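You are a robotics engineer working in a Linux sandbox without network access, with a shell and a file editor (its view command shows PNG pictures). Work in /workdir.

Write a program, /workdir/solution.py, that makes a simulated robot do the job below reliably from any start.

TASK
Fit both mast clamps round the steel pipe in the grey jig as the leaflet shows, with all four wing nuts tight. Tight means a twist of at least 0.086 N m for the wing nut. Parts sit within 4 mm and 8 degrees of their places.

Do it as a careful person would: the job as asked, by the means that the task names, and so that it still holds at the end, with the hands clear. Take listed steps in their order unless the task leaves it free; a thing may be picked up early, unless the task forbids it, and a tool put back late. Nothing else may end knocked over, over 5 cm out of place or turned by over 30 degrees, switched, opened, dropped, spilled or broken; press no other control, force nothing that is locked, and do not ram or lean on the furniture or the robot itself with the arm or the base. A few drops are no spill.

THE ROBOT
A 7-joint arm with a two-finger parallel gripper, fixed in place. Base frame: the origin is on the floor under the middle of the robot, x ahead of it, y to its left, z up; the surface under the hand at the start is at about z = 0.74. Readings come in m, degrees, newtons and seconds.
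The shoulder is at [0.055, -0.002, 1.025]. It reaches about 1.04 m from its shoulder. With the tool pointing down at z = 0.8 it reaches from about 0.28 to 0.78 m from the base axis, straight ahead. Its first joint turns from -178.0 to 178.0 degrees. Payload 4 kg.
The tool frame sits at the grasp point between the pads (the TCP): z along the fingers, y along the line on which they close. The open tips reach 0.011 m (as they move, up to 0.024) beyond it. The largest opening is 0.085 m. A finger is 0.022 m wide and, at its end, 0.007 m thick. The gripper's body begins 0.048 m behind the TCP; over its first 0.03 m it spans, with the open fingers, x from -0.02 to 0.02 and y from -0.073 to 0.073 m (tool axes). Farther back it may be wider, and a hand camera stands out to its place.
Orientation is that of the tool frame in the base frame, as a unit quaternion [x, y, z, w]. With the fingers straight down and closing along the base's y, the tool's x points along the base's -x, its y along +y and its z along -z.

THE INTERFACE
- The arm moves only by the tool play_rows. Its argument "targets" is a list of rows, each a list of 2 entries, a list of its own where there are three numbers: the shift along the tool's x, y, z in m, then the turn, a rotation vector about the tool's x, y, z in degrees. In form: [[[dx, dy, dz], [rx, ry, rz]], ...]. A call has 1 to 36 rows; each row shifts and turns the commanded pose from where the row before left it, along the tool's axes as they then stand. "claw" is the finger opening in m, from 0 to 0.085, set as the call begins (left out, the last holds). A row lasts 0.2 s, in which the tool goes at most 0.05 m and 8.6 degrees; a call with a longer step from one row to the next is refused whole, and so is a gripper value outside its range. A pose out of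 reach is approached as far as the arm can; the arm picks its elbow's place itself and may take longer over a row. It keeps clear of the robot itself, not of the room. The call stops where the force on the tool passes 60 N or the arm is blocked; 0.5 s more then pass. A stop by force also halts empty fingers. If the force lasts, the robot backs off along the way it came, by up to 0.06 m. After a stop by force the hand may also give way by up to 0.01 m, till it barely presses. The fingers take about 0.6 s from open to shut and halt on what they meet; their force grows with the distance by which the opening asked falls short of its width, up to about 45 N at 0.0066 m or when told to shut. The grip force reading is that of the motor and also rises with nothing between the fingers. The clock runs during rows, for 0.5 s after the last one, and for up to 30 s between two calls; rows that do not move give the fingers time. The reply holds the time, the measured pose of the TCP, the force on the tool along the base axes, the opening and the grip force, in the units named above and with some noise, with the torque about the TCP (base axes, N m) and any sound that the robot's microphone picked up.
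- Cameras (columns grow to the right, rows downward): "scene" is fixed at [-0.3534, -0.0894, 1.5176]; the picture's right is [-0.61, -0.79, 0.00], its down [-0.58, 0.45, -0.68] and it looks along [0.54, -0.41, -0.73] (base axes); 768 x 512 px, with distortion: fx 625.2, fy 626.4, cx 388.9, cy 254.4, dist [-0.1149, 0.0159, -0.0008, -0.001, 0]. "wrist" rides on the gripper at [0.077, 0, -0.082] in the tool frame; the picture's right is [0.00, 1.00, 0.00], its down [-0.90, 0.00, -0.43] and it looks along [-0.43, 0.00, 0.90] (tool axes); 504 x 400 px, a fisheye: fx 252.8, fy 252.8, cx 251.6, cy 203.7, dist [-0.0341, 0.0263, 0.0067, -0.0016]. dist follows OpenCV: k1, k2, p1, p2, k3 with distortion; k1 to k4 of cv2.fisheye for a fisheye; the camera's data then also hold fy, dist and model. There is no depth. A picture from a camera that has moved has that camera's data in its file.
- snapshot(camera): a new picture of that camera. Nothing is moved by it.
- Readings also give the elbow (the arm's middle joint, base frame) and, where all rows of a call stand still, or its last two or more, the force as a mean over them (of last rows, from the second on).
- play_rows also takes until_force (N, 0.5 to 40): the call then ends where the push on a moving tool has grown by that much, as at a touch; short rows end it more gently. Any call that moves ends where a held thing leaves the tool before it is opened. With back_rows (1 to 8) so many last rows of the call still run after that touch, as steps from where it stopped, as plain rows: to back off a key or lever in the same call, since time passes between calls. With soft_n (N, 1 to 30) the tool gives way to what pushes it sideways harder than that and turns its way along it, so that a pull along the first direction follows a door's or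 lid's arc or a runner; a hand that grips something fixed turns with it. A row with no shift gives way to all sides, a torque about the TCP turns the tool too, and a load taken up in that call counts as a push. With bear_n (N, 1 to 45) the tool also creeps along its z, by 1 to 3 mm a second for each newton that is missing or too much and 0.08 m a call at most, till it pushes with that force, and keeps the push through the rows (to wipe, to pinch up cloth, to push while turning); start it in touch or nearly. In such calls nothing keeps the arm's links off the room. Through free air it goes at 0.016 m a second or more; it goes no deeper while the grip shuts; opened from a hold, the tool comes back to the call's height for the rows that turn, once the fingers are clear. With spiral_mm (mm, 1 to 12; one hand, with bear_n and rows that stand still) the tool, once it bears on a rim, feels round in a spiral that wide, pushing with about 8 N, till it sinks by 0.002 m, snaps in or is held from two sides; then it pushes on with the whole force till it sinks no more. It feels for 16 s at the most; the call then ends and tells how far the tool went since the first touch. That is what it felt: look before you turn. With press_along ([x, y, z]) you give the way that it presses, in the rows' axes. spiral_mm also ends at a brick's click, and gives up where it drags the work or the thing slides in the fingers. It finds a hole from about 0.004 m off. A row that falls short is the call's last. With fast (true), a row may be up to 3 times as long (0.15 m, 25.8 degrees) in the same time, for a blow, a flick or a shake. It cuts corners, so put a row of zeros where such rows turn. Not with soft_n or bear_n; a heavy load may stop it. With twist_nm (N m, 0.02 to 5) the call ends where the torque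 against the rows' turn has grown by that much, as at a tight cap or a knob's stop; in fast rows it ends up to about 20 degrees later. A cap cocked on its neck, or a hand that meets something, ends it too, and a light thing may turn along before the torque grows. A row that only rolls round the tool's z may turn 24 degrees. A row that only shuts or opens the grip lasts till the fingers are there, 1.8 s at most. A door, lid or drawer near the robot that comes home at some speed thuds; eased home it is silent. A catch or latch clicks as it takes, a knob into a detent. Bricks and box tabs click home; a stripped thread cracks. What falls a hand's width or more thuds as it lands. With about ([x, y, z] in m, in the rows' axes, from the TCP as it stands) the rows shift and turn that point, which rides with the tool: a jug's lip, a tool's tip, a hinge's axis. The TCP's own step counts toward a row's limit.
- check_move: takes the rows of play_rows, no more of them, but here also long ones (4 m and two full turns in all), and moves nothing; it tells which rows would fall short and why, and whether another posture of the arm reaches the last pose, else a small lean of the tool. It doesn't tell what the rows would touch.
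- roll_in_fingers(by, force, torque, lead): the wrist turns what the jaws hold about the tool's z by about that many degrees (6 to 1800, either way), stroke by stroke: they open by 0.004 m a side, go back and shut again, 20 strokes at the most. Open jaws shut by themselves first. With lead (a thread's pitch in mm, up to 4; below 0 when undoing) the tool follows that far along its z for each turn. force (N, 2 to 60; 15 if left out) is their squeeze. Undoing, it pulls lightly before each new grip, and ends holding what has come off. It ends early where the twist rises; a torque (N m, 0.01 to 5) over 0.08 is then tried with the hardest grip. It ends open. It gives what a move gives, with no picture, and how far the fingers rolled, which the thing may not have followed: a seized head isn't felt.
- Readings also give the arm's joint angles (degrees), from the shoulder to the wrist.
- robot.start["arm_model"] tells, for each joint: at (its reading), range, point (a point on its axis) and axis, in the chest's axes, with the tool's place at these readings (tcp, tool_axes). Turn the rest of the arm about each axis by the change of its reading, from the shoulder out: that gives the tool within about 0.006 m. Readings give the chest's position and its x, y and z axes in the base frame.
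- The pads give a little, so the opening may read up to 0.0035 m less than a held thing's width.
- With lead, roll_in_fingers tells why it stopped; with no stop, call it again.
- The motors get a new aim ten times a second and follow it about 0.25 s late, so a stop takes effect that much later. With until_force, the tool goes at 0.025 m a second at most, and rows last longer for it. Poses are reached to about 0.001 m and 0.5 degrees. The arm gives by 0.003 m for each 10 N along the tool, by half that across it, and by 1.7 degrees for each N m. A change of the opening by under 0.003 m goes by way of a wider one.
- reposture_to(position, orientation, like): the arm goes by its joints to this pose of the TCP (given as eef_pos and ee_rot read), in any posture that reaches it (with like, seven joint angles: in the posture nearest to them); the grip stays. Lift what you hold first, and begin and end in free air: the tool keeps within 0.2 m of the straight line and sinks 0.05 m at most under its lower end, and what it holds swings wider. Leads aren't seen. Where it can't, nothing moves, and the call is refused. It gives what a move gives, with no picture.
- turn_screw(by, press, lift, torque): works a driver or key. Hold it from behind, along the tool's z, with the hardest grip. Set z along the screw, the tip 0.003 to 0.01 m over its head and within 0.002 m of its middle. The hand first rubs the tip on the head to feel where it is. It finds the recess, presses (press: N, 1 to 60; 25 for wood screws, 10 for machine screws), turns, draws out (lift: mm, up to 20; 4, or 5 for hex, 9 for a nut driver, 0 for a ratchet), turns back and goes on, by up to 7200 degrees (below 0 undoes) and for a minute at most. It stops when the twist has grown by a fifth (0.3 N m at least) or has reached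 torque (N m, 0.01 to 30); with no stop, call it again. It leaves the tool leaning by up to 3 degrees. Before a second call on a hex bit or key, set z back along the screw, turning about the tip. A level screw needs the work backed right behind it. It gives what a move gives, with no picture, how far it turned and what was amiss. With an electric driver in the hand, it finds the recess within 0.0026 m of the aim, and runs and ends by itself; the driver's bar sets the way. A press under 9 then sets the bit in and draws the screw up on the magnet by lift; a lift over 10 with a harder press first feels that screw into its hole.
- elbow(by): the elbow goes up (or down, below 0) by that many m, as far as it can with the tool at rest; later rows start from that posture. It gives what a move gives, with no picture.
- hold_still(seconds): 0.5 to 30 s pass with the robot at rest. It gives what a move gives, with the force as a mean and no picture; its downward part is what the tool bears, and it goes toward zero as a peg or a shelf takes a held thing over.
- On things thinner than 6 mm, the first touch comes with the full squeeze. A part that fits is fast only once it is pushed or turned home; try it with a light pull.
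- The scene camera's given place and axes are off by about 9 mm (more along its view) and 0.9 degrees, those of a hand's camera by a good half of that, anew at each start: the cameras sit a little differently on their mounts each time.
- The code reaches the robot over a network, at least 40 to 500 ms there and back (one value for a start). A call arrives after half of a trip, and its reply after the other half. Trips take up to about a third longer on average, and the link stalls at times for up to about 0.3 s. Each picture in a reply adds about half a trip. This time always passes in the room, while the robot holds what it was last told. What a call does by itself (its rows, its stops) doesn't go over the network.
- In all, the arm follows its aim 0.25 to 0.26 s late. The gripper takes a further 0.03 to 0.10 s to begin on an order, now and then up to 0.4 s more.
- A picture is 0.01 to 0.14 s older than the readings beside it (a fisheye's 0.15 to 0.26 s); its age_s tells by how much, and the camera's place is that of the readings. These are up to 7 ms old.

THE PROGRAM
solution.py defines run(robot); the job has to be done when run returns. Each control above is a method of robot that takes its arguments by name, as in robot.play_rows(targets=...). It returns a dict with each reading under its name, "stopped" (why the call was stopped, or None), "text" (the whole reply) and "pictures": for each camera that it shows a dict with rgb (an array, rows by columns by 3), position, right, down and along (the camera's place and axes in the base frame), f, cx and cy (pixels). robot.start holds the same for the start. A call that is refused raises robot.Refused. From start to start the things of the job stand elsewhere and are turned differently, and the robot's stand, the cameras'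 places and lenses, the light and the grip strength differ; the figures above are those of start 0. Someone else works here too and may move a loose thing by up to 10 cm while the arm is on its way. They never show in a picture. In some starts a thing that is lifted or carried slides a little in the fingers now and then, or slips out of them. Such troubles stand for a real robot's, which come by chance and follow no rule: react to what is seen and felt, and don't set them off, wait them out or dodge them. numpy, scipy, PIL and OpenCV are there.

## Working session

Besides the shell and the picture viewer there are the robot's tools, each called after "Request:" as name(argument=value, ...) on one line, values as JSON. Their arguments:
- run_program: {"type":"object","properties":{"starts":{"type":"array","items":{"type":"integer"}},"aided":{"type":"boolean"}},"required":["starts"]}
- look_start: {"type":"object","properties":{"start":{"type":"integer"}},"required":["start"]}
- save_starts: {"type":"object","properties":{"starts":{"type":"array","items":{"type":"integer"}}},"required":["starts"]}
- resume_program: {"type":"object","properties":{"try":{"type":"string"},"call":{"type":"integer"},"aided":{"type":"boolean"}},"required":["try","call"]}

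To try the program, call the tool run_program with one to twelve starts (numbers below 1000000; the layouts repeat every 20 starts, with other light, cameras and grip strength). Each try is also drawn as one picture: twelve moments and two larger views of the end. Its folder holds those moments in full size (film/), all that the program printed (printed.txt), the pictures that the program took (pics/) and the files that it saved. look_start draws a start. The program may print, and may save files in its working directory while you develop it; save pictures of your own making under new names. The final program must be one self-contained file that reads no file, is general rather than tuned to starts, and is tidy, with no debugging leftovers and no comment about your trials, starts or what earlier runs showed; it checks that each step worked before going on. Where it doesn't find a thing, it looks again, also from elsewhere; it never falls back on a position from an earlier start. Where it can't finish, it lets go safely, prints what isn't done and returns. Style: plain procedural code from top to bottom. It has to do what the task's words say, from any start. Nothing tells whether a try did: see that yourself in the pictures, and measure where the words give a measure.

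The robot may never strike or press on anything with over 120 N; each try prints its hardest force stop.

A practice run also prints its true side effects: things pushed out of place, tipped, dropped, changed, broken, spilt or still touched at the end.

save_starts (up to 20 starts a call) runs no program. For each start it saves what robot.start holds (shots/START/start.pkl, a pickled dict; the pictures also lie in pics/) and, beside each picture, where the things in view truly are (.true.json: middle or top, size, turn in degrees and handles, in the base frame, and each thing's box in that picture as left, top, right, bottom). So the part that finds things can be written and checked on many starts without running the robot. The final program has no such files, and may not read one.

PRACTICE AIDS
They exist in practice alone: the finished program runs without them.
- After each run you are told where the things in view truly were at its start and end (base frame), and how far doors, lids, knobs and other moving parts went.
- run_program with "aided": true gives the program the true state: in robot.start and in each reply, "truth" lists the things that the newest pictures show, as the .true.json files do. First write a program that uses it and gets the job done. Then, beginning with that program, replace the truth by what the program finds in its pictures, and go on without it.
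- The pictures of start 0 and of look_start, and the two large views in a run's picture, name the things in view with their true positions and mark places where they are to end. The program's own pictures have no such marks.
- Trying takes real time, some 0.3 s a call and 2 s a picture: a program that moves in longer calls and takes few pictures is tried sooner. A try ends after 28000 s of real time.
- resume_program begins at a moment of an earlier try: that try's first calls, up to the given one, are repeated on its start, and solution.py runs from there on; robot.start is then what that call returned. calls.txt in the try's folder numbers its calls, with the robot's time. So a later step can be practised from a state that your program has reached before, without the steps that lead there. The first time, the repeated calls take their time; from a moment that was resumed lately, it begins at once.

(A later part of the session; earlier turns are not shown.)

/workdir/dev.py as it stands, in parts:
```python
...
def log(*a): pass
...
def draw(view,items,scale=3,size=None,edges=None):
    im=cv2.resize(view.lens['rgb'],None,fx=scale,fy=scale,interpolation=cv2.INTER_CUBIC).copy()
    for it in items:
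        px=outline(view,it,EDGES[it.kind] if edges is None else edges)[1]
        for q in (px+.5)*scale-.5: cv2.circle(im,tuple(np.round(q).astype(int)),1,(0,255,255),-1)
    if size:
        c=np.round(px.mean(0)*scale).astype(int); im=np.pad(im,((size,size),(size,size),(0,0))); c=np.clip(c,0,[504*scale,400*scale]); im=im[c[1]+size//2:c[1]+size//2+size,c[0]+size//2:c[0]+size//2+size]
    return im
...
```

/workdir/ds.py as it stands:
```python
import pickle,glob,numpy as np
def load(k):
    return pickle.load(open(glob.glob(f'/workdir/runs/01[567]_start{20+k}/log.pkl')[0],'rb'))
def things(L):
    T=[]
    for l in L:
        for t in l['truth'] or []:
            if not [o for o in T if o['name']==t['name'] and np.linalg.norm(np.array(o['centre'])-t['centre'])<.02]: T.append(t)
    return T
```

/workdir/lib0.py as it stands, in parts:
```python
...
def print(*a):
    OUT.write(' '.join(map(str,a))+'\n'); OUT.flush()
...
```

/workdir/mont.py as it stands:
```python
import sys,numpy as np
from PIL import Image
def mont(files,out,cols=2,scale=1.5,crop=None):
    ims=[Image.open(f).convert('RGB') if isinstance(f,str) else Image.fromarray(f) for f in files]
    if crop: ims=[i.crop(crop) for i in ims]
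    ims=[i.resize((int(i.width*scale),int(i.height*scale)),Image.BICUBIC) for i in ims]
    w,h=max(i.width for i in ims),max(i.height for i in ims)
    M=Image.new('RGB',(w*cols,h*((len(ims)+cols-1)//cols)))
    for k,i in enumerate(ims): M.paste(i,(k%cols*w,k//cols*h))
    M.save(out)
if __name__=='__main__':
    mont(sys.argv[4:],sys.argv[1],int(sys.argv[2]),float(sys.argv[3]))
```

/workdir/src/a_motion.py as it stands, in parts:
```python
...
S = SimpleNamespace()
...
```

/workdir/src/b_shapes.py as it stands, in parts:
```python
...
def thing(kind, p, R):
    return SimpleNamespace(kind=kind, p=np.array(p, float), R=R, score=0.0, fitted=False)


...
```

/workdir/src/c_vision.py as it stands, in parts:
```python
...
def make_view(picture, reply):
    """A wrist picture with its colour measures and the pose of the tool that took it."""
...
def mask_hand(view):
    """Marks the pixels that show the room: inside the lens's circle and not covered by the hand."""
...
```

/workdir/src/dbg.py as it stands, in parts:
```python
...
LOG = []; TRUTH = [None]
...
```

```bash
cd /workdir && grep -B3 -A1 SETBACK runs/020_start22/rows.txt | head -5 | cut -c1-600; sed -n '/hold pipe/,$p' runs/020_start20/rows.txt | cut -c1-215 | sed 's/mean force.*//' | head -24
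cat > dbgv.py <<'E'
from dev import *
import PIL.Image as I
def run_dir(k,n=-1): return sorted(glob.glob(f'/workdir/runs/*_start{k}'))[n]
def opened(k,n=-1):
    d=run_dir(k,n); D=pickle.load(open(d+'/log.pkl','rb')); vars(S).update(D['S']); S.dir=d; S.LOG=D['LOG']; S.files=sorted(f for f in glob.glob(d+'/pics/*wrist.png')); return D['LOG']
def getv(i):
    l=S.LOG[i]; off=len(S.files)-len(S.LOG); pic=dict(l['pic'],rgb=np.array(I.open(S.files[i+off]).convert('RGB')))
    return mask_hand(make_view(pic,l['r']))
def gett(i):
    l=S.LOG[i]; T=[thing(k,p,R) for k,p,R,f in l['things']]
    if l['held']:
        k,p,R=l['held']; v=getv(i); T=[thing(k,v.tcp+v.tool@p,v.tool@R)]+T
    return T
E
python - <<'E'
from dbgv import *
opened(20); print(len(S.files),len(S.LOG))
ims=[draw(getv(i),gett(i)[:1]+[S.jig],2) for i in (39,40)]
mont(ims,'pics/a.png',2,1)
E
```

```text
    50.0 rows 1 {} [0.4931, -0.0874, 0.8793] e [ 0.6  0.5 -0.2] [-0.2  0.   0.2] F [0.1, 0.7, 0.1] [-0.02, -0.03, 0.02] op 0.0852 q [ -24   50  -53   95 -121  -87  144] [  0.5   64.3  -12.74] mean force: [0.26, 0.14, -0.04]
travel 14 0.03 0.019 top 0.879
    53.4 rows 15 {} [0.5047, -0.1169, 0.8697] e [-10.5  33.9  10.4] [ 6.8 -3.3 45. ] F [0.4, 0.1, -0.7] [-0.02, 0.01, -0.01] op 0.0852 q [ -38   77  -96  100  -93 -118  175] [ 0.47 52.84 30.23] out of reach, approached as far as the arm can: row 8 (row 8: joint 6, 7 at its end (1 is at the shoulder); short by 0.006 m and 7.0 degrees)
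SETBACK a move was stopped: fell short
    54.8 rows 6 {} [0.5037, -0.1159, 0.8843] e [ -1.    1.  -35.4] [-0.  -0.2 -0. ] F [-0.8, 0.5, -0.3] [-0.03, -0.03, 0.02] op 0.0852 q [ -38   76  -96   99  -94 -118  176] [ 0.48 54.82 31.44] out of reach, approached as far as the arm can: row 3 (row 3: joint 6, 7 at its end (1 is at the shoulder); short by 0.012 m and 0.0 degrees)
hold pipe 0.0479 0.67 0.78 [ 0.4  0.4 -1.8] [-0.  -0.4 -0. ] vs [-0.6  0.5  1. ] tilt 7
travel 15 0.025 0.0131 top 0.89
    353.8 rows 16 {} [0.1586, -0.516, 0.8775] e [-0.3 -1.9  0.1] [ 0.1 -0.1 -0.2] F [-0.4, 0.0, -3.5] [0.02, -0.02, 0.04] op 0.0479 q [-47  50  62  86 -46  72  78] [ 0.55 57.81 42.28] 
    355.0 rows 1 {} [0.1587, -0.516, 0.8774] e [-0.2 -1.9  0. ] [ 0.1 -0.1 -0.2] F [0.6, -0.1, -3.1] [0.01, 0.01, 0.0] op 0.0479 q [-47  50  62  86 -46  72  78] [ 0.55 57.8  42.27] 
hold pipe 0.0479 0.53 0.76 [ 0.3 -0.1 -3. ] [0.  0.6 0. ] vs [-0.3  0.   0.2] tilt 8
jig [ 1.3061 -0.524   0.    ] -0.19 0.5
    357.5 rows 2 {} [0.1596, -0.5166, 0.8537] e [-0.3 -2.  -0.7] [ 0.1 -0.1  0.2] F [0.3, 0.0, -1.7] [0.01, -0.01, 0.02] op 0.0479 q [-47  52  61  86 -47  70  78] [ 0.55 55.23 41.21] 
    358.9 rows 2 {} [0.16, -0.5152, 0.8551] e [-0.2 -2.   0.2] [ 0.2 -0.1  0.3] F [0.6, 0.3, -2.4] [0.0, -0.01, 0.02] op 0.0479 q [-47  52  61  87 -47  70  78] [ 0.55 55.27 41.14] 
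    364.2 rows 20 {'until_force': 8} [0.1594, -0.5145, 0.7932] e [-0.8 -1.3  6.3] [0.3 0.  0.3] F [0.0, 0.8, -1.6] [-0.01, -0.01, 0.0] op 0.0472 q [-48  57  57  90 -52  63  81] [ 0.53 46.77 41.26] stopped in row 20:
lowered pipe True 3.8 [0.0, 0.8, -1.6]
SETBACK the pipe does not go down between the legs
    366.4 rows 6 {} [0.1592, -0.5156, 0.8427] e [-1.  -2.4 -0.5] [ 0.2 -0.1  0.3] F [0.7, -0.1, -2.0] [-0.04, 0.01, -0.04] op 0.0472 q [-48  53  59  87 -47  68  78] [ 0.54 53.58 41.21] 
## fit_pipe () 366.4
travel 1 0.0126 -0.004 top 0.874
    367.8 rows 2 {} [0.159, -0.5159, 0.874] e [-0.9 -1.3 -0.4] [ 0.1 -0.1  0.2] F [-0.6, 0.5, -3.2] [-0.02, 0.0, -0.01] op 0.0472 q [-47  51  62  85 -45  72  77] [ 0.55 58.   41.28] 
    369.0 rows 1 {} [0.159, -0.5158, 0.8741] e [-0.9 -1.2 -0.3] [ 0.1 -0.1  0.2] F [-0.3, -0.2, -4.0] [-0.02, -0.02, -0.02] op 0.0472 q [-47  51  62  85 -45  72  77] [ 0.55 58.   41.28] 
hold pipe 0.0472 0.68 0.72 [ 1.1 -0.2  2.8] [0.  3.1 0. ] vs [0.3 0.2 3.9] tilt 8
jig [-1.2917  0.59    0.    ] 0.09 0.51
    371.1 rows 2 {} [0.1576, -0.5159, 0.8533] e [-1.1 -1.9 -1.1] [ 0.1 -0.1  0.3] F [-0.4, -0.2, -2.4] [0.0, 0.0, -0.01] op 0.0472 q [-48  52  60  87 -46  70  78] [ 0.55 55.04 41.4 ] 
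    372.4 rows 2 {} [0.1581, -0.5145, 0.8548] e [-1.3 -1.8 -0.3] [ 0.3  0.  -0. ] F [0.5, 0.2, -3.3] [-0.03, 0.02, -0.04] op 0.0472 q [-47  52  60  87 -46  69  78] [ 0.54 55.01 41.95] 
    373.7 rows 2 {} [0.1589, -0.5142, 0.8545] e [-0.8 -1.8 -0.4] [ 0.4  0.  -0.2] F [0.1, 0.5, -3.5] [0.0, 0.02, 0.02] op 0.0472 q [-47  52  60  87 -46  69  78] [ 0.54 54.95 41.86] 
    378.6 rows 19 {'until_force': 8} [0.1585, -0.5135, 0.793] e [-1.2 -1.1  6.1] [ 0.4  0.  -0.2] F [-1.1, -0.4, -2.7] [-0.01, 0.0, -0.01] op 0.0472 q [-48  57  57  90 -51  63  81] [ 0.53 46.6  41.83] stopped in row
lowered pipe True 3.6 [-1.1, -0.4, -2.7]
SETBACK the pipe does not go down between the legs
43 42
```

View /workdir/pics/a.png

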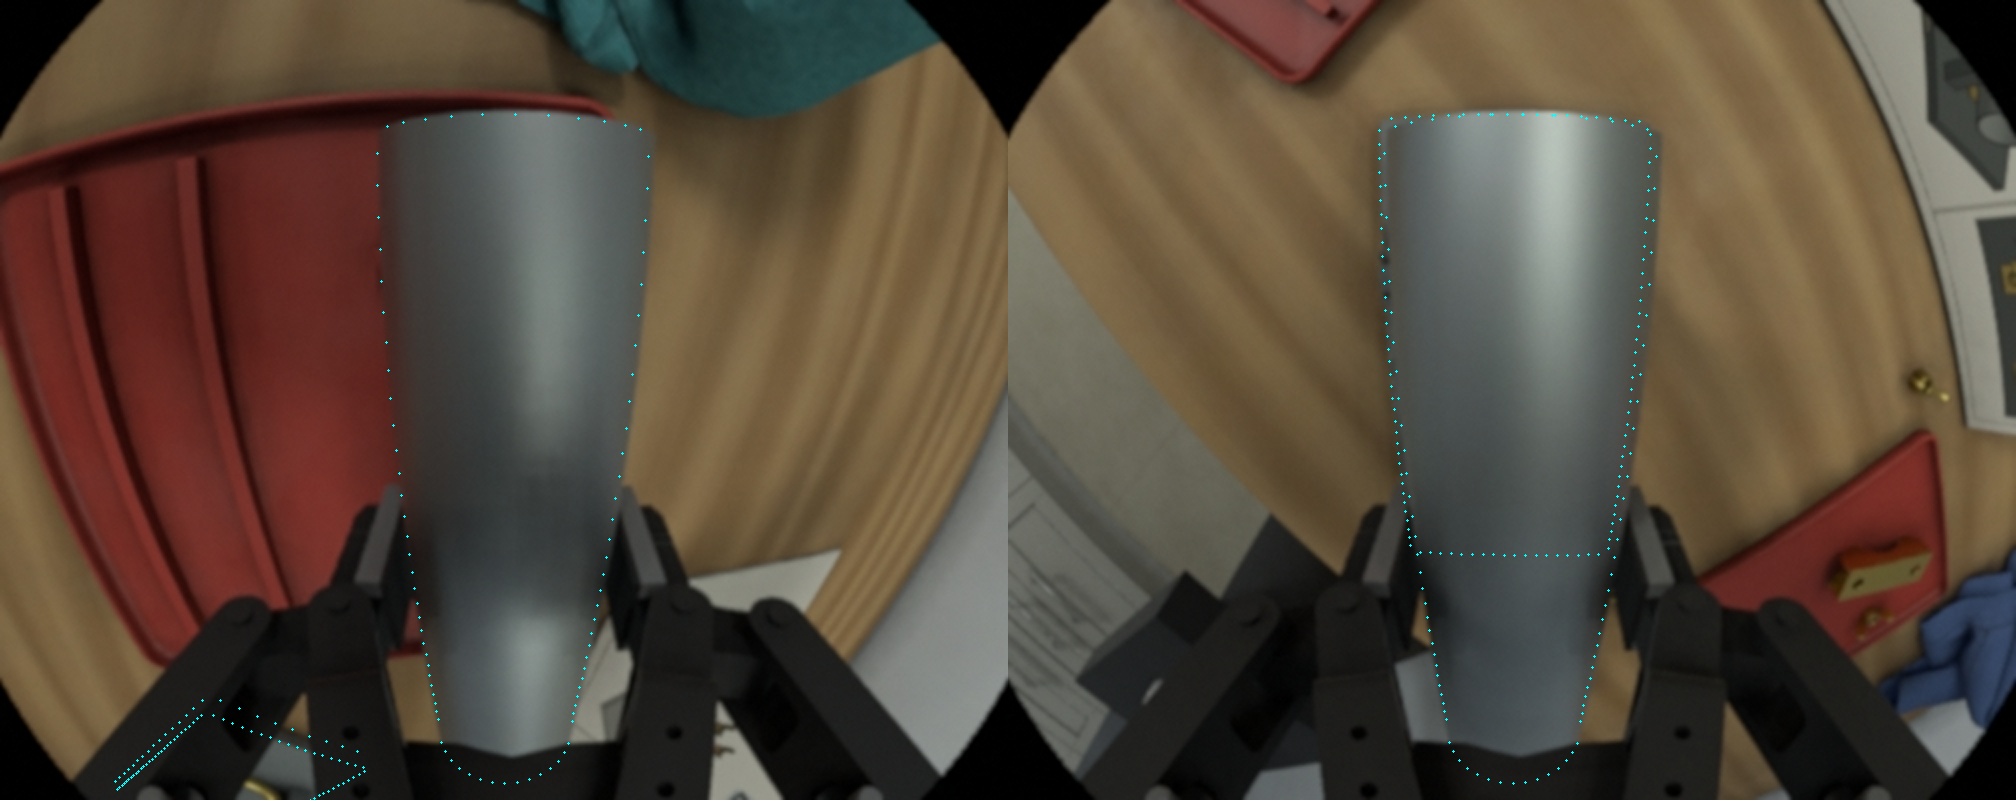

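```bash
cd /workdir && ls && wc -l src/*.py && cat src/a_motion.py src/b_shapes.py
```

```text
build.py
cal0.npy
cal0.py
dbgv.py
dev.py
ds.py
exp1.py
exp2.py
exp3.py
exp4.py
exp5.py
exp6.py
exp7.py
exp8.py
geo.py
geo2.py
lay.py
lay2.py
lib0.py
mont.py
mounts.pkl
o1.txt
o2.txt
par.sh
pics
runs
sh.sh
shots
show.py
solution.py
src
start0
t1.py
t10.py
t11.py
t11b.py
t12.py
t13.py
t14.py
t15.py
t16.py
t17.py
t18.py
t2.py
t3.py
t4.py
t5.py
t6.py
t7.py
t8.py
t9.py
vis0.py
  232 src/a_motion.py
  189 src/b_shapes.py
  156 src/c_vision.py
   45 src/collect.py
  216 src/d_find.py
   32 src/dbg.py
  229 src/e_plan.py
  173 src/f_look.py
  119 src/g_hand.py
  232 src/h_job.py
 1623 total
"""Fits two mast clamps round a steel pipe in a jig: U-bolts, pipe, saddles, wing nuts."""
from itertools import product
from types import SimpleNamespace

import cv2
import numpy as np
from scipy import ndimage
from scipy.spatial import KDTree
from scipy.spatial.transform import Rotation

UP = np.array([0.0, 0.0, 1.0])
STILL = [[0.0, 0.0, 0.0], [0.0, 0.0, 0.0]]

# What the program knows: the robot, its last reply, its commanded pose and the things found.
S = SimpleNamespace()


class Setback(Exception):
    """A step did not work out; it may be tried again."""


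# ---------------------------------------------------------------- geometry

def unit(v):
    return v / (np.linalg.norm(v, axis=-1, keepdims=True) + 1e-12)


def heading(degrees):
    return np.array([np.cos(np.radians(degrees)), np.sin(np.radians(degrees)), 0.0])


def bearing(v):
    return np.degrees(np.arctan2(v[1], v[0]))


def wrap(degrees, period=360):
    return (degrees + period / 2) % period - period / 2


def spin(vector):
    """The rotation matrix of a rotation vector in degrees."""
    return Rotation.from_rotvec(np.radians(vector)).as_matrix()


def turn_between(R0, R1):
    """The rotation vector in degrees, in the axes of R0, that leads to R1."""
    return np.degrees(Rotation.from_matrix(R0.T @ R1).as_rotvec())


def pointing_down(yaw, lean=0.0, toward=0.0):
    """Tool axes with x heading to yaw, the back of the hand then leaning toward a heading."""
    R = np.column_stack([heading(yaw), heading(yaw - 90), -UP])
    return spin(lean * heading(toward + 90)) @ R


# ---------------------------------------------------------------- the arm

def learn_arm(start):
    model = start["arm_model"]
    point = np.array(model["point"])
    S.shoulder = np.array(start["chest position"]) + [point[0][0], point[0][1], point[1][2]]
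    S.upper_arm = np.linalg.norm(point[3] - point[1])
    S.forearm = np.linalg.norm(point[5] - point[3])
    S.hand_length = np.linalg.norm(model["tcp"] - point[5])


def azimuth(p):
    return bearing(p - S.shoulder)


def radius(p):
    return np.linalg.norm((p - S.shoulder)[:2])


def posture(p, R):
    """With the elbow up: the wrist's distance from the shoulder, its bend and its twist."""
    wrist = p - S.hand_length * R[:, 2] - S.shoulder
    stretch, out = np.linalg.norm(wrist), heading(bearing(wrist))
    inner = (stretch ** 2 + S.forearm ** 2 - S.upper_arm ** 2) / (2 * stretch * S.forearm)
    slope = np.arcsin(wrist[2] / stretch) - np.arccos(min(1, max(-1, inner)))
    x, y, z = (np.cos(slope) * out + np.sin(slope) * UP) @ R
    backward = ((np.sin(slope) * out - np.cos(slope) * UP) @ R[:, 2]) < -0.4 * np.hypot(x, y)
    sign = -1 if backward else 1
    return stretch, sign * np.degrees(np.arccos(z)), np.degrees(np.arctan2(sign * y, sign * x))


def reachable(p, R):
    stretch, bend, twist = posture(p, R)
    return (0.265 < stretch < S.upper_arm + S.forearm - 0.006 and -75 < bend < 112
            and abs(twist) < (168 if bend > 20 else 135) and radius(p) > 0.28)


def with_twist(p, R, twist):
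    """The tool axes R rolled so that the last joint reads this twist."""
    return R @ spin((posture(p, R)[2] - twist) * UP)


def drawn_in(p, R):
    """The place p, moved along the arm's radius if that is needed to reach it."""
    out = heading(azimuth(p))
    for shift in sorted(np.arange(-0.3, 0.3, 0.005), key=abs):
        if reachable(p + shift * out, with_twist(p + shift * out, R, 0)):
            return p + shift * out
    return p


def measured():
    return np.array(S.reply["eef_pos"]), Rotation.from_quat(S.reply["ee_rot"]).as_matrix()


def twist_now():
    return S.reply["joint angles"][6]


def follow(poses, **options):
    """Leads the tool through these poses. Returns why it was stopped, or None."""
    for first in range(0, len(poses), 36):
        rows = []
        for p, R in poses[first:first + 36]:
            rows.append([(S.R.T @ (p - S.p)).tolist(), turn_between(S.R, R).tolist()])
            S.p, S.R = p, R
        S.reply = S.robot.play_rows(targets=rows, **options)
        note("rows", len(rows), options)
        p, R = measured()
        astray = np.linalg.norm(p - S.p) > 0.012 or np.linalg.norm(turn_between(R, S.R)) > 4
        stopped = S.reply["stopped"] or ("fell short" if astray or "out of reach" in S.reply["text"] else None)
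        if stopped:
            S.p, S.R = p, R
            return stopped
    return None


def must(stopped):
    if stopped:
        raise Setback("a move was stopped: " + stopped)


def eased(count):
    """Fractions of a way, in about count even steps with a gentler first and last one."""
    steps = np.ones(max(1, int(np.ceil(count))))
    if len(steps) > 1:
        steps = np.r_[0.4, steps, 0.4]
    return np.cumsum(steps) / steps.sum()


def line(p0, R0, p1, R1, step=0.04):
    turn = turn_between(R0, R1)
    count = max(np.linalg.norm(p1 - p0) / step, np.linalg.norm(turn) / 8)
    return [(p0 + t * (p1 - p0), R0 @ spin(t * turn)) for t in eased(count)]


def unrolled(p, z):
    """Tool axes along z with x pointing away from the robot."""
    x = unit(np.cross(z, heading(azimuth(p) + 90)))
    return np.column_stack([x, np.cross(z, x), z])


def arc(p0, R0, p1, R1):
    """Poses round the robot from one pose to another that keep the last joint in its range."""
    def winding(p, R):
        twist = posture(p, R)[2]
        return twist + wrap(-turn_between(unrolled(p, R[:, 2]), R)[2] - twist)

    roll0, roll1 = winding(p0, R0), winding(p1, R1)
    if R0 is S.R:
        joints = S.reply["joint angles"]
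        roll0 += 360 * round((joints[6] + joints[4] * np.cos(np.radians(joints[5])) - roll0) / 360)
    swing = wrap(azimuth(p1) - azimuth(p0))

    def pose(t):
        p = S.shoulder + (radius(p0) + t * (radius(p1) - radius(p0))) * heading(azimuth(p0) + t * swing)
        p[2] = p0[2] + t * (p1[2] - p0[2])
        z = spin(t * swing * UP) @ unit((1 - t) * R0[:, 2] + t * spin(-swing * UP) @ R1[:, 2])
        return p, unrolled(p, z) @ spin(-(roll0 + t * (roll1 - roll0)) * UP)

    fine = [pose(t) for t in np.linspace(0, 1, 21)]
    cost = np.cumsum([0] + [max(np.linalg.norm(b[0] - a[0]) / 0.042, np.linalg.norm(turn_between(a[1], b[1])) / 7.6) + 1e-9
                            for a, b in zip(fine, fine[1:])])
    return [pose(np.interp(t * cost[-1], cost, np.linspace(0, 1, 21))) for t in eased(cost[-1])]


def move(p, R=None, step=0.04, **options):
    """Goes in a straight line."""
    return follow(line(S.p, S.R, p, S.R if R is None else R, step), **options)


def rest(rows=2, **options):
    return follow([(S.p, S.R)] * rows, **options)


def settle(p, R, within=0.0008):
    """Goes to a pose close by and takes out what the readings show to be missing."""
    must(follow(line(S.p, S.R, p, R) + [(p, R)]))
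    for gain in (0.7, 0.5, 0.4):
        at, axes = measured()
        if np.linalg.norm((p - at) * [1, 1, 0.7]) < within and np.linalg.norm(turn_between(axes, R)) < 0.7:
            return
        pose = (S.p + gain * (p - at), S.R @ spin(gain * turn_between(axes, R)))
        must(follow(line(S.p, S.R, *pose) + [pose]))


def roll(degrees, feed=0.0, about=np.zeros(3), before=0, step=22.5, **options):
    """Rolls the tool round its z, through the point about, feeding it along z."""
    count = max(1, int(np.ceil(abs(degrees) / step)))
    poses = []
    for t in np.arange(1, count + 1) / count:
        R = S.R @ spin(t * degrees * UP)
        poses.append((S.p + S.R @ (about + t * feed * UP) - R @ about, R))
    return follow([(S.p, S.R)] * before + poses, **options)


def mean_force():
    """The force on the tool at rest."""
    must(rest(3))
    text = S.reply["text"]
    if "mean force: [" not in text:
        return np.array(S.reply["ft_force"])
    return np.array(text.split("mean force: [")[1].split("]")[0].split(","), float)


def raise_elbow():
    """Brings the arm into the posture with the elbow up that all moves are planned for."""
    joints = S.reply["joint angles"]
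    if abs(joints[2]) < 15 and abs(joints[4]) < 15 and abs(twist_now()) < 165:
        return
    twist = np.clip(twist_now(), -120, 120)
    p = S.p.copy()
    R = with_twist(p, pointing_down(0), twist)
    like = [azimuth(p), 22, 0, 82, 0, 76, float(twist)]
    S.reply = S.robot.reposture_to(position=p.tolist(), orientation=Rotation.from_matrix(R).as_quat().tolist(), like=like)
    S.p, S.R = measured()
    note("repost")


# ---------------------------------------------------------------- shapes
# A thing has a kind, a place p and axes R. Its shape is a table of edge samples for finding it
# in pictures: point, tangent, the normals of the two faces that meet there, and a rod's radius.

X, Y = np.array([1.0, 0.0, 0.0]), np.array([0.0, 1.0, 0.0])
PLATE_TOP, POST_TOP, POST_X = 0.011, 0.066, 0.052
LEG_Y, ROD, BOLT_LENGTH, BOLT_TIPS = 0.0285, 0.004, 0.077, 0.088
PIPE_RADIUS, PIPE_AXIS = 0.024, 0.044
SADDLE_HEIGHT, SADDLE_TOP = 0.024, 0.079
HUB_TOP = 0.0095
TRAY_FLOOR, TRAY_RIM, RAIL_TOP = 0.004, 0.013, 0.014
TRAY_HALF = {"tray": (0.1055, 0.1), "pipe tray": (0.1078, 0.102)}
LEAFLET_FOOT, LEAFLET_RIDGE = np.array([0, -0.093, 0.0]), np.array([0, 0.05, 0.265])


def samples(points, tangents, face_a, face_b, rod=0.0):
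    points = np.asarray(points, float)
    columns = [np.broadcast_to(np.asarray(v, float), points.shape) for v in (points, unit(tangents), face_a, face_b)]
    return np.hstack(columns + [np.full((len(points), 1), rod)])


def edge(a, b, face_a, face_b, spacing, rod=0.0):
    a, b = np.array(a, float), np.array(b, float)
    count = max(1, round(np.linalg.norm(b - a) / spacing))
    return samples(a + ((np.arange(count) + 0.5) / count)[:, None] * (b - a), b - a, face_a, face_b, rod)


def circle(centre, size, count, u=X, v=Y, hole=False):
    """The rim of a disc, or of a hole, whose face looks along u x v."""
    angle = 2 * np.pi * (np.arange(count)[:, None] + 0.5) / count
    out, face = np.cos(angle) * u + np.sin(angle) * v, np.cross(u, v)
    return samples(centre + size * out, np.cross(face, out), face, face if hole else out)


def rod_sides(a, b, size, spacing):
    return np.vstack([edge(a, b, UP, -UP, spacing, side * size) for side in (1, -1)])


def rectangle(centre, half_x, half_y, spacing, face=UP, cut=0.0):
    """The rim of a block's upper or lower face, without the last bit at the corners."""
    sides = ((X, half_x, Y, half_y), (-X, half_x, Y, half_y), (Y, half_y, X, half_x), (-Y, half_y, X, half_x))
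    return np.vstack([edge(centre + out * far - along * (half - cut), centre + out * far + along * (half - cut),
                           face, out, spacing) for out, far, along, half in sides])


def jig_edges():
    """Origin on the table under its middle, x along the pipe."""
    return np.vstack([rectangle(PLATE_TOP * UP, 0.11, 0.055, 0.006, cut=0.002),
                      rectangle(0 * UP, 0.11, 0.055, 0.012, -UP, cut=0.002)])


def tray_edges(half_x, half_y):
    """Origin on the table under its middle. Its outline is the rim on the far sides and the foot on the near ones."""
    rim = rectangle(0.011 * UP, half_x + 0.0005, half_y + 0.0005, 0.006, cut=0.012)
    foot = rectangle(0.003 * UP, half_x - 0.001, half_y - 0.001, 0.006, cut=0.012)
    rim[:, 6:9] = rim[:, 9:12] = 0.3 * UP - rim[:, 9:12]
    foot[:, 6:9] = foot[:, 9:12] = foot[:, 9:12] - 0.3 * UP
    return np.vstack([rim, foot])


def leaflet_edges():
    """Origin on the table under its middle, y away from the robot."""
    corners = LEAFLET_FOOT + np.array([[-0.21], [0.21]]) * X
    rise = LEAFLET_RIDGE - LEAFLET_FOOT
    return np.vstack([edge(*corners, UP, -Y, 0.01)] + [edge(c, c + 0.8 * rise, UP, -Y, 0.01) for c in corners])


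def bolt_line(count):
    """Points on the centre line of a U-bolt's bend, with their tangents."""
    angle = np.pi * (np.arange(count)[:, None] + 0.5) / count
    out = np.cos(angle) * Y - np.sin(angle) * UP
    return (LEG_Y + ROD - BOLT_LENGTH) * UP + LEG_Y * out, np.cross(X, out)


def bolt_edges():
    """Origin between its tips, y across the legs, z out of the tips."""
    parts = [samples(*bolt_line(22), UP, -UP, side * ROD) for side in (1, -1)]
    for tip in (LEG_Y * Y, -LEG_Y * Y):
        parts += [rod_sides(tip, tip + (LEG_Y + ROD - BOLT_LENGTH) * UP, ROD, 0.004), circle(tip, 0.0036, 12)]
    return np.vstack(parts)


def pipe_edges():
    """Origin in its middle, x along it."""
    return np.vstack([rod_sides(-0.09 * X, 0.09 * X, PIPE_RADIUS, 0.006),
                      circle(0.09 * X, PIPE_RADIUS, 36, Y, UP), circle(-0.09 * X, PIPE_RADIUS, 36, UP, Y)])


def saddle_edges():
    """Origin in the middle of its top, x along it."""
    parts = []
    wall = np.array([[-41, -2], [-41, -16], [-31, -24], [-20, -24], [-12, -15], [0, -12],
                     [12, -15], [20, -24], [31, -24], [41, -16], [41, -2]]) / 1000
    for side in (1, -1):
        parts += [edge([-0.04, side * 0.014, -0.001], [0.04, side * 0.014, -0.001], UP, side * Y, 0.003),
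                  edge([side * 0.041, -0.013, 0], [side * 0.041, 0.013, 0], UP, side * X, 0.002),
                  circle(side * LEG_Y * X, 0.005, 16, hole=True)]
        corners = np.insert(wall, 1, side * 0.014, axis=1)
        parts += [edge(a, b, side * Y - 0.2 * UP, side * Y - 0.2 * UP, 0.004) for a, b in zip(corners, corners[1:])]
    return np.vstack(parts)


def nut_edges():
    """Origin in the middle of its foot, x along the wings."""
    foot = circle(0 * UP, 0.008, 20, Y, X)
    foot[:, 11] = 0.15
    parts = [circle(HUB_TOP * UP, 0.004, 20, hole=True), circle(HUB_TOP * UP, 0.0064, 20), foot]
    lobe = np.array([[7.5, 10.5], [11, 16.5], [14, 18.7], [17, 17.8], [19, 14], [15.5, 6.5], [8.5, 3]]) / 1000
    for end, side in product((1, -1), repeat=2):
        corners = np.insert(lobe * [end, 1], 1, side * 0.0015, axis=1)
        for a, b in zip(corners, corners[1:]):
            parts.append(edge(a, b, unit(np.cross(b - a, end * Y)), side * Y, 0.0022))
        parts.append(edge([end * 0.0188, 0, 0.015], [end * 0.0188, side * 0.0012, 0.015], UP, end * X, 0.001))
    return np.vstack(parts)


EDGES = {"jig": jig_edges(), "bolt": bolt_edges(), "pipe": pipe_edges(), "saddle": saddle_edges(), "nut": nut_edges(),
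         "leaflet": leaflet_edges(),
         **{kind: tray_edges(*half) for kind, half in TRAY_HALF.items()}}


def block(low, high, spacing):
    """Points on the faces of a block."""
    axes = [np.linspace(a, b, int(np.ceil(abs(b - a) / spacing)) + 1) for a, b in zip(low, high)]
    points = np.array(list(product(*axes)))
    return points[((points == low) | (points == high)).any(1)]


def tube(middles, tangents, size, count):
    """Points round a centre line that lies in the plane of y and z."""
    angle = 2 * np.pi * np.arange(count)[:, None, None] / count
    return (middles + size * (np.cos(angle) * X + np.sin(angle) * np.cross(X, tangents))).reshape(-1, 3)


def solids():
    """For each kind of thing, points on its surface."""
    posts = [block((x * POST_X - 0.0083, y * 0.026, PLATE_TOP), (x * POST_X + 0.0083, y * 0.0415, POST_TOP), 0.004)
             for x, y in product((1, -1), repeat=2)]
    legs = [y * LEG_Y * Y - depth * UP for y in (1, -1) for depth in np.linspace(0, 0.044, 13)]
    saddle = block((-0.041, -0.014, -SADDLE_HEIGHT), (0.041, 0.014, 0), 0.004)
    arch = np.interp(abs(saddle[:, 0]), [0, 0.012, 0.02, 0.031, 0.041], [-0.012, -0.015, -0.025, -0.025, -0.016])
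    wings = block((-0.019, -0.0015, 0.003), (0.019, 0.0015, 0.019), 0.003)
    wings = wings[(abs(wings[:, 0]) > 0.006 + 0.6 * (wings[:, 2] - 0.01)) & (abs(wings[:, 0]) < 0.008 + wings[:, 2])]
    hub = [circle(z * UP, size, 16)[:, :3] for z, size in ((0, 0.008), (0.005, 0.0072), (HUB_TOP, 0.0064))]
    slope = np.linspace(LEAFLET_FOOT, LEAFLET_RIDGE, 30) + np.linspace(-0.21, 0.21, 43)[:, None, None] * X
    shapes = {"jig": [block((-0.11, -0.055, 0), (0.11, 0.055, PLATE_TOP), 0.006)] + posts,
              "bolt": [tube(*bolt_line(24), ROD, 8), tube(np.array(legs), UP, ROD, 8)],
              "pipe": [circle(x * X, PIPE_RADIUS, 30, Y, UP)[:, :3] for x in np.linspace(-0.09, 0.09, 37)],
              "saddle": [saddle[saddle[:, 2] >= arch]], "nut": [wings] + hub, "leaflet": [slope.reshape(-1, 3)]}
    for kind, (x, y) in TRAY_HALF.items():
        shapes[kind] = [rectangle(z * UP, x - inset, y - inset, 0.003)[:, :3]
                        for z, inset in product((0.007, TRAY_RIM), (0, 0.003))]
        shapes[kind].append(block((-x, -y, TRAY_FLOOR), (x, y, TRAY_FLOOR), 0.008))
    shapes["pipe tray"] += [block((-0.095, y - 0.002, RAIL_TOP), (0.095, y + 0.002, RAIL_TOP), 0.004) for y in (0.0225, 0.0655)]
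    return {kind: np.vstack(parts) for kind, parts in shapes.items()}


SOLID = solids()


def thing(kind, p, R):
    return SimpleNamespace(kind=kind, p=np.array(p, float), R=R, score=0.0, fitted=False)


def body(item):
    return item.p + SOLID[item.kind] @ item.R.T


def finger_tip(opening):
    """How far the finger tips reach beyond the TCP."""
    return 0.011 + np.sqrt(0.05715 ** 2 - (opening / 2 - 0.0052) ** 2) - 0.0433


def hand_boxes(opening):
    """The hand as boxes in the tool's axes, each as its lowest and highest corner. The fingers come first."""
    tip, y = finger_tip(opening), opening / 2
    finger = np.array([[[-0.011, y, tip - 0.016], [0.011, y + 0.0075, tip]],
                       [[-0.011, y, tip - 0.030], [0.011, y + 0.016, tip - 0.016]],
                       [[-0.014, y, tip - 0.040], [0.014, y + 0.025, tip - 0.030]],
                       [[-0.020, y - 0.004, tip - 0.062], [0.020, y + 0.033, tip - 0.040]],
                       [[-0.020, 0.005, -0.100], [0.020, max(0.066, y + 0.032), tip - 0.062]]])
    other = np.sort(finger * [1, -1, 1], axis=1)
    body = [[[-0.038, -0.043, -0.160], [0.038, 0.043, -0.064]],
            [[0.030, -0.020, -0.112], [0.098, 0.020, -0.066]],
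            [[-0.065, -0.048, -0.200], [0.085, 0.048, -0.105]],
            [[-0.050, -0.050, -0.360], [0.050, 0.050, -0.200]]]
    return np.concatenate([np.stack([finger, other], axis=1).reshape(-1, 2, 3), body])
```

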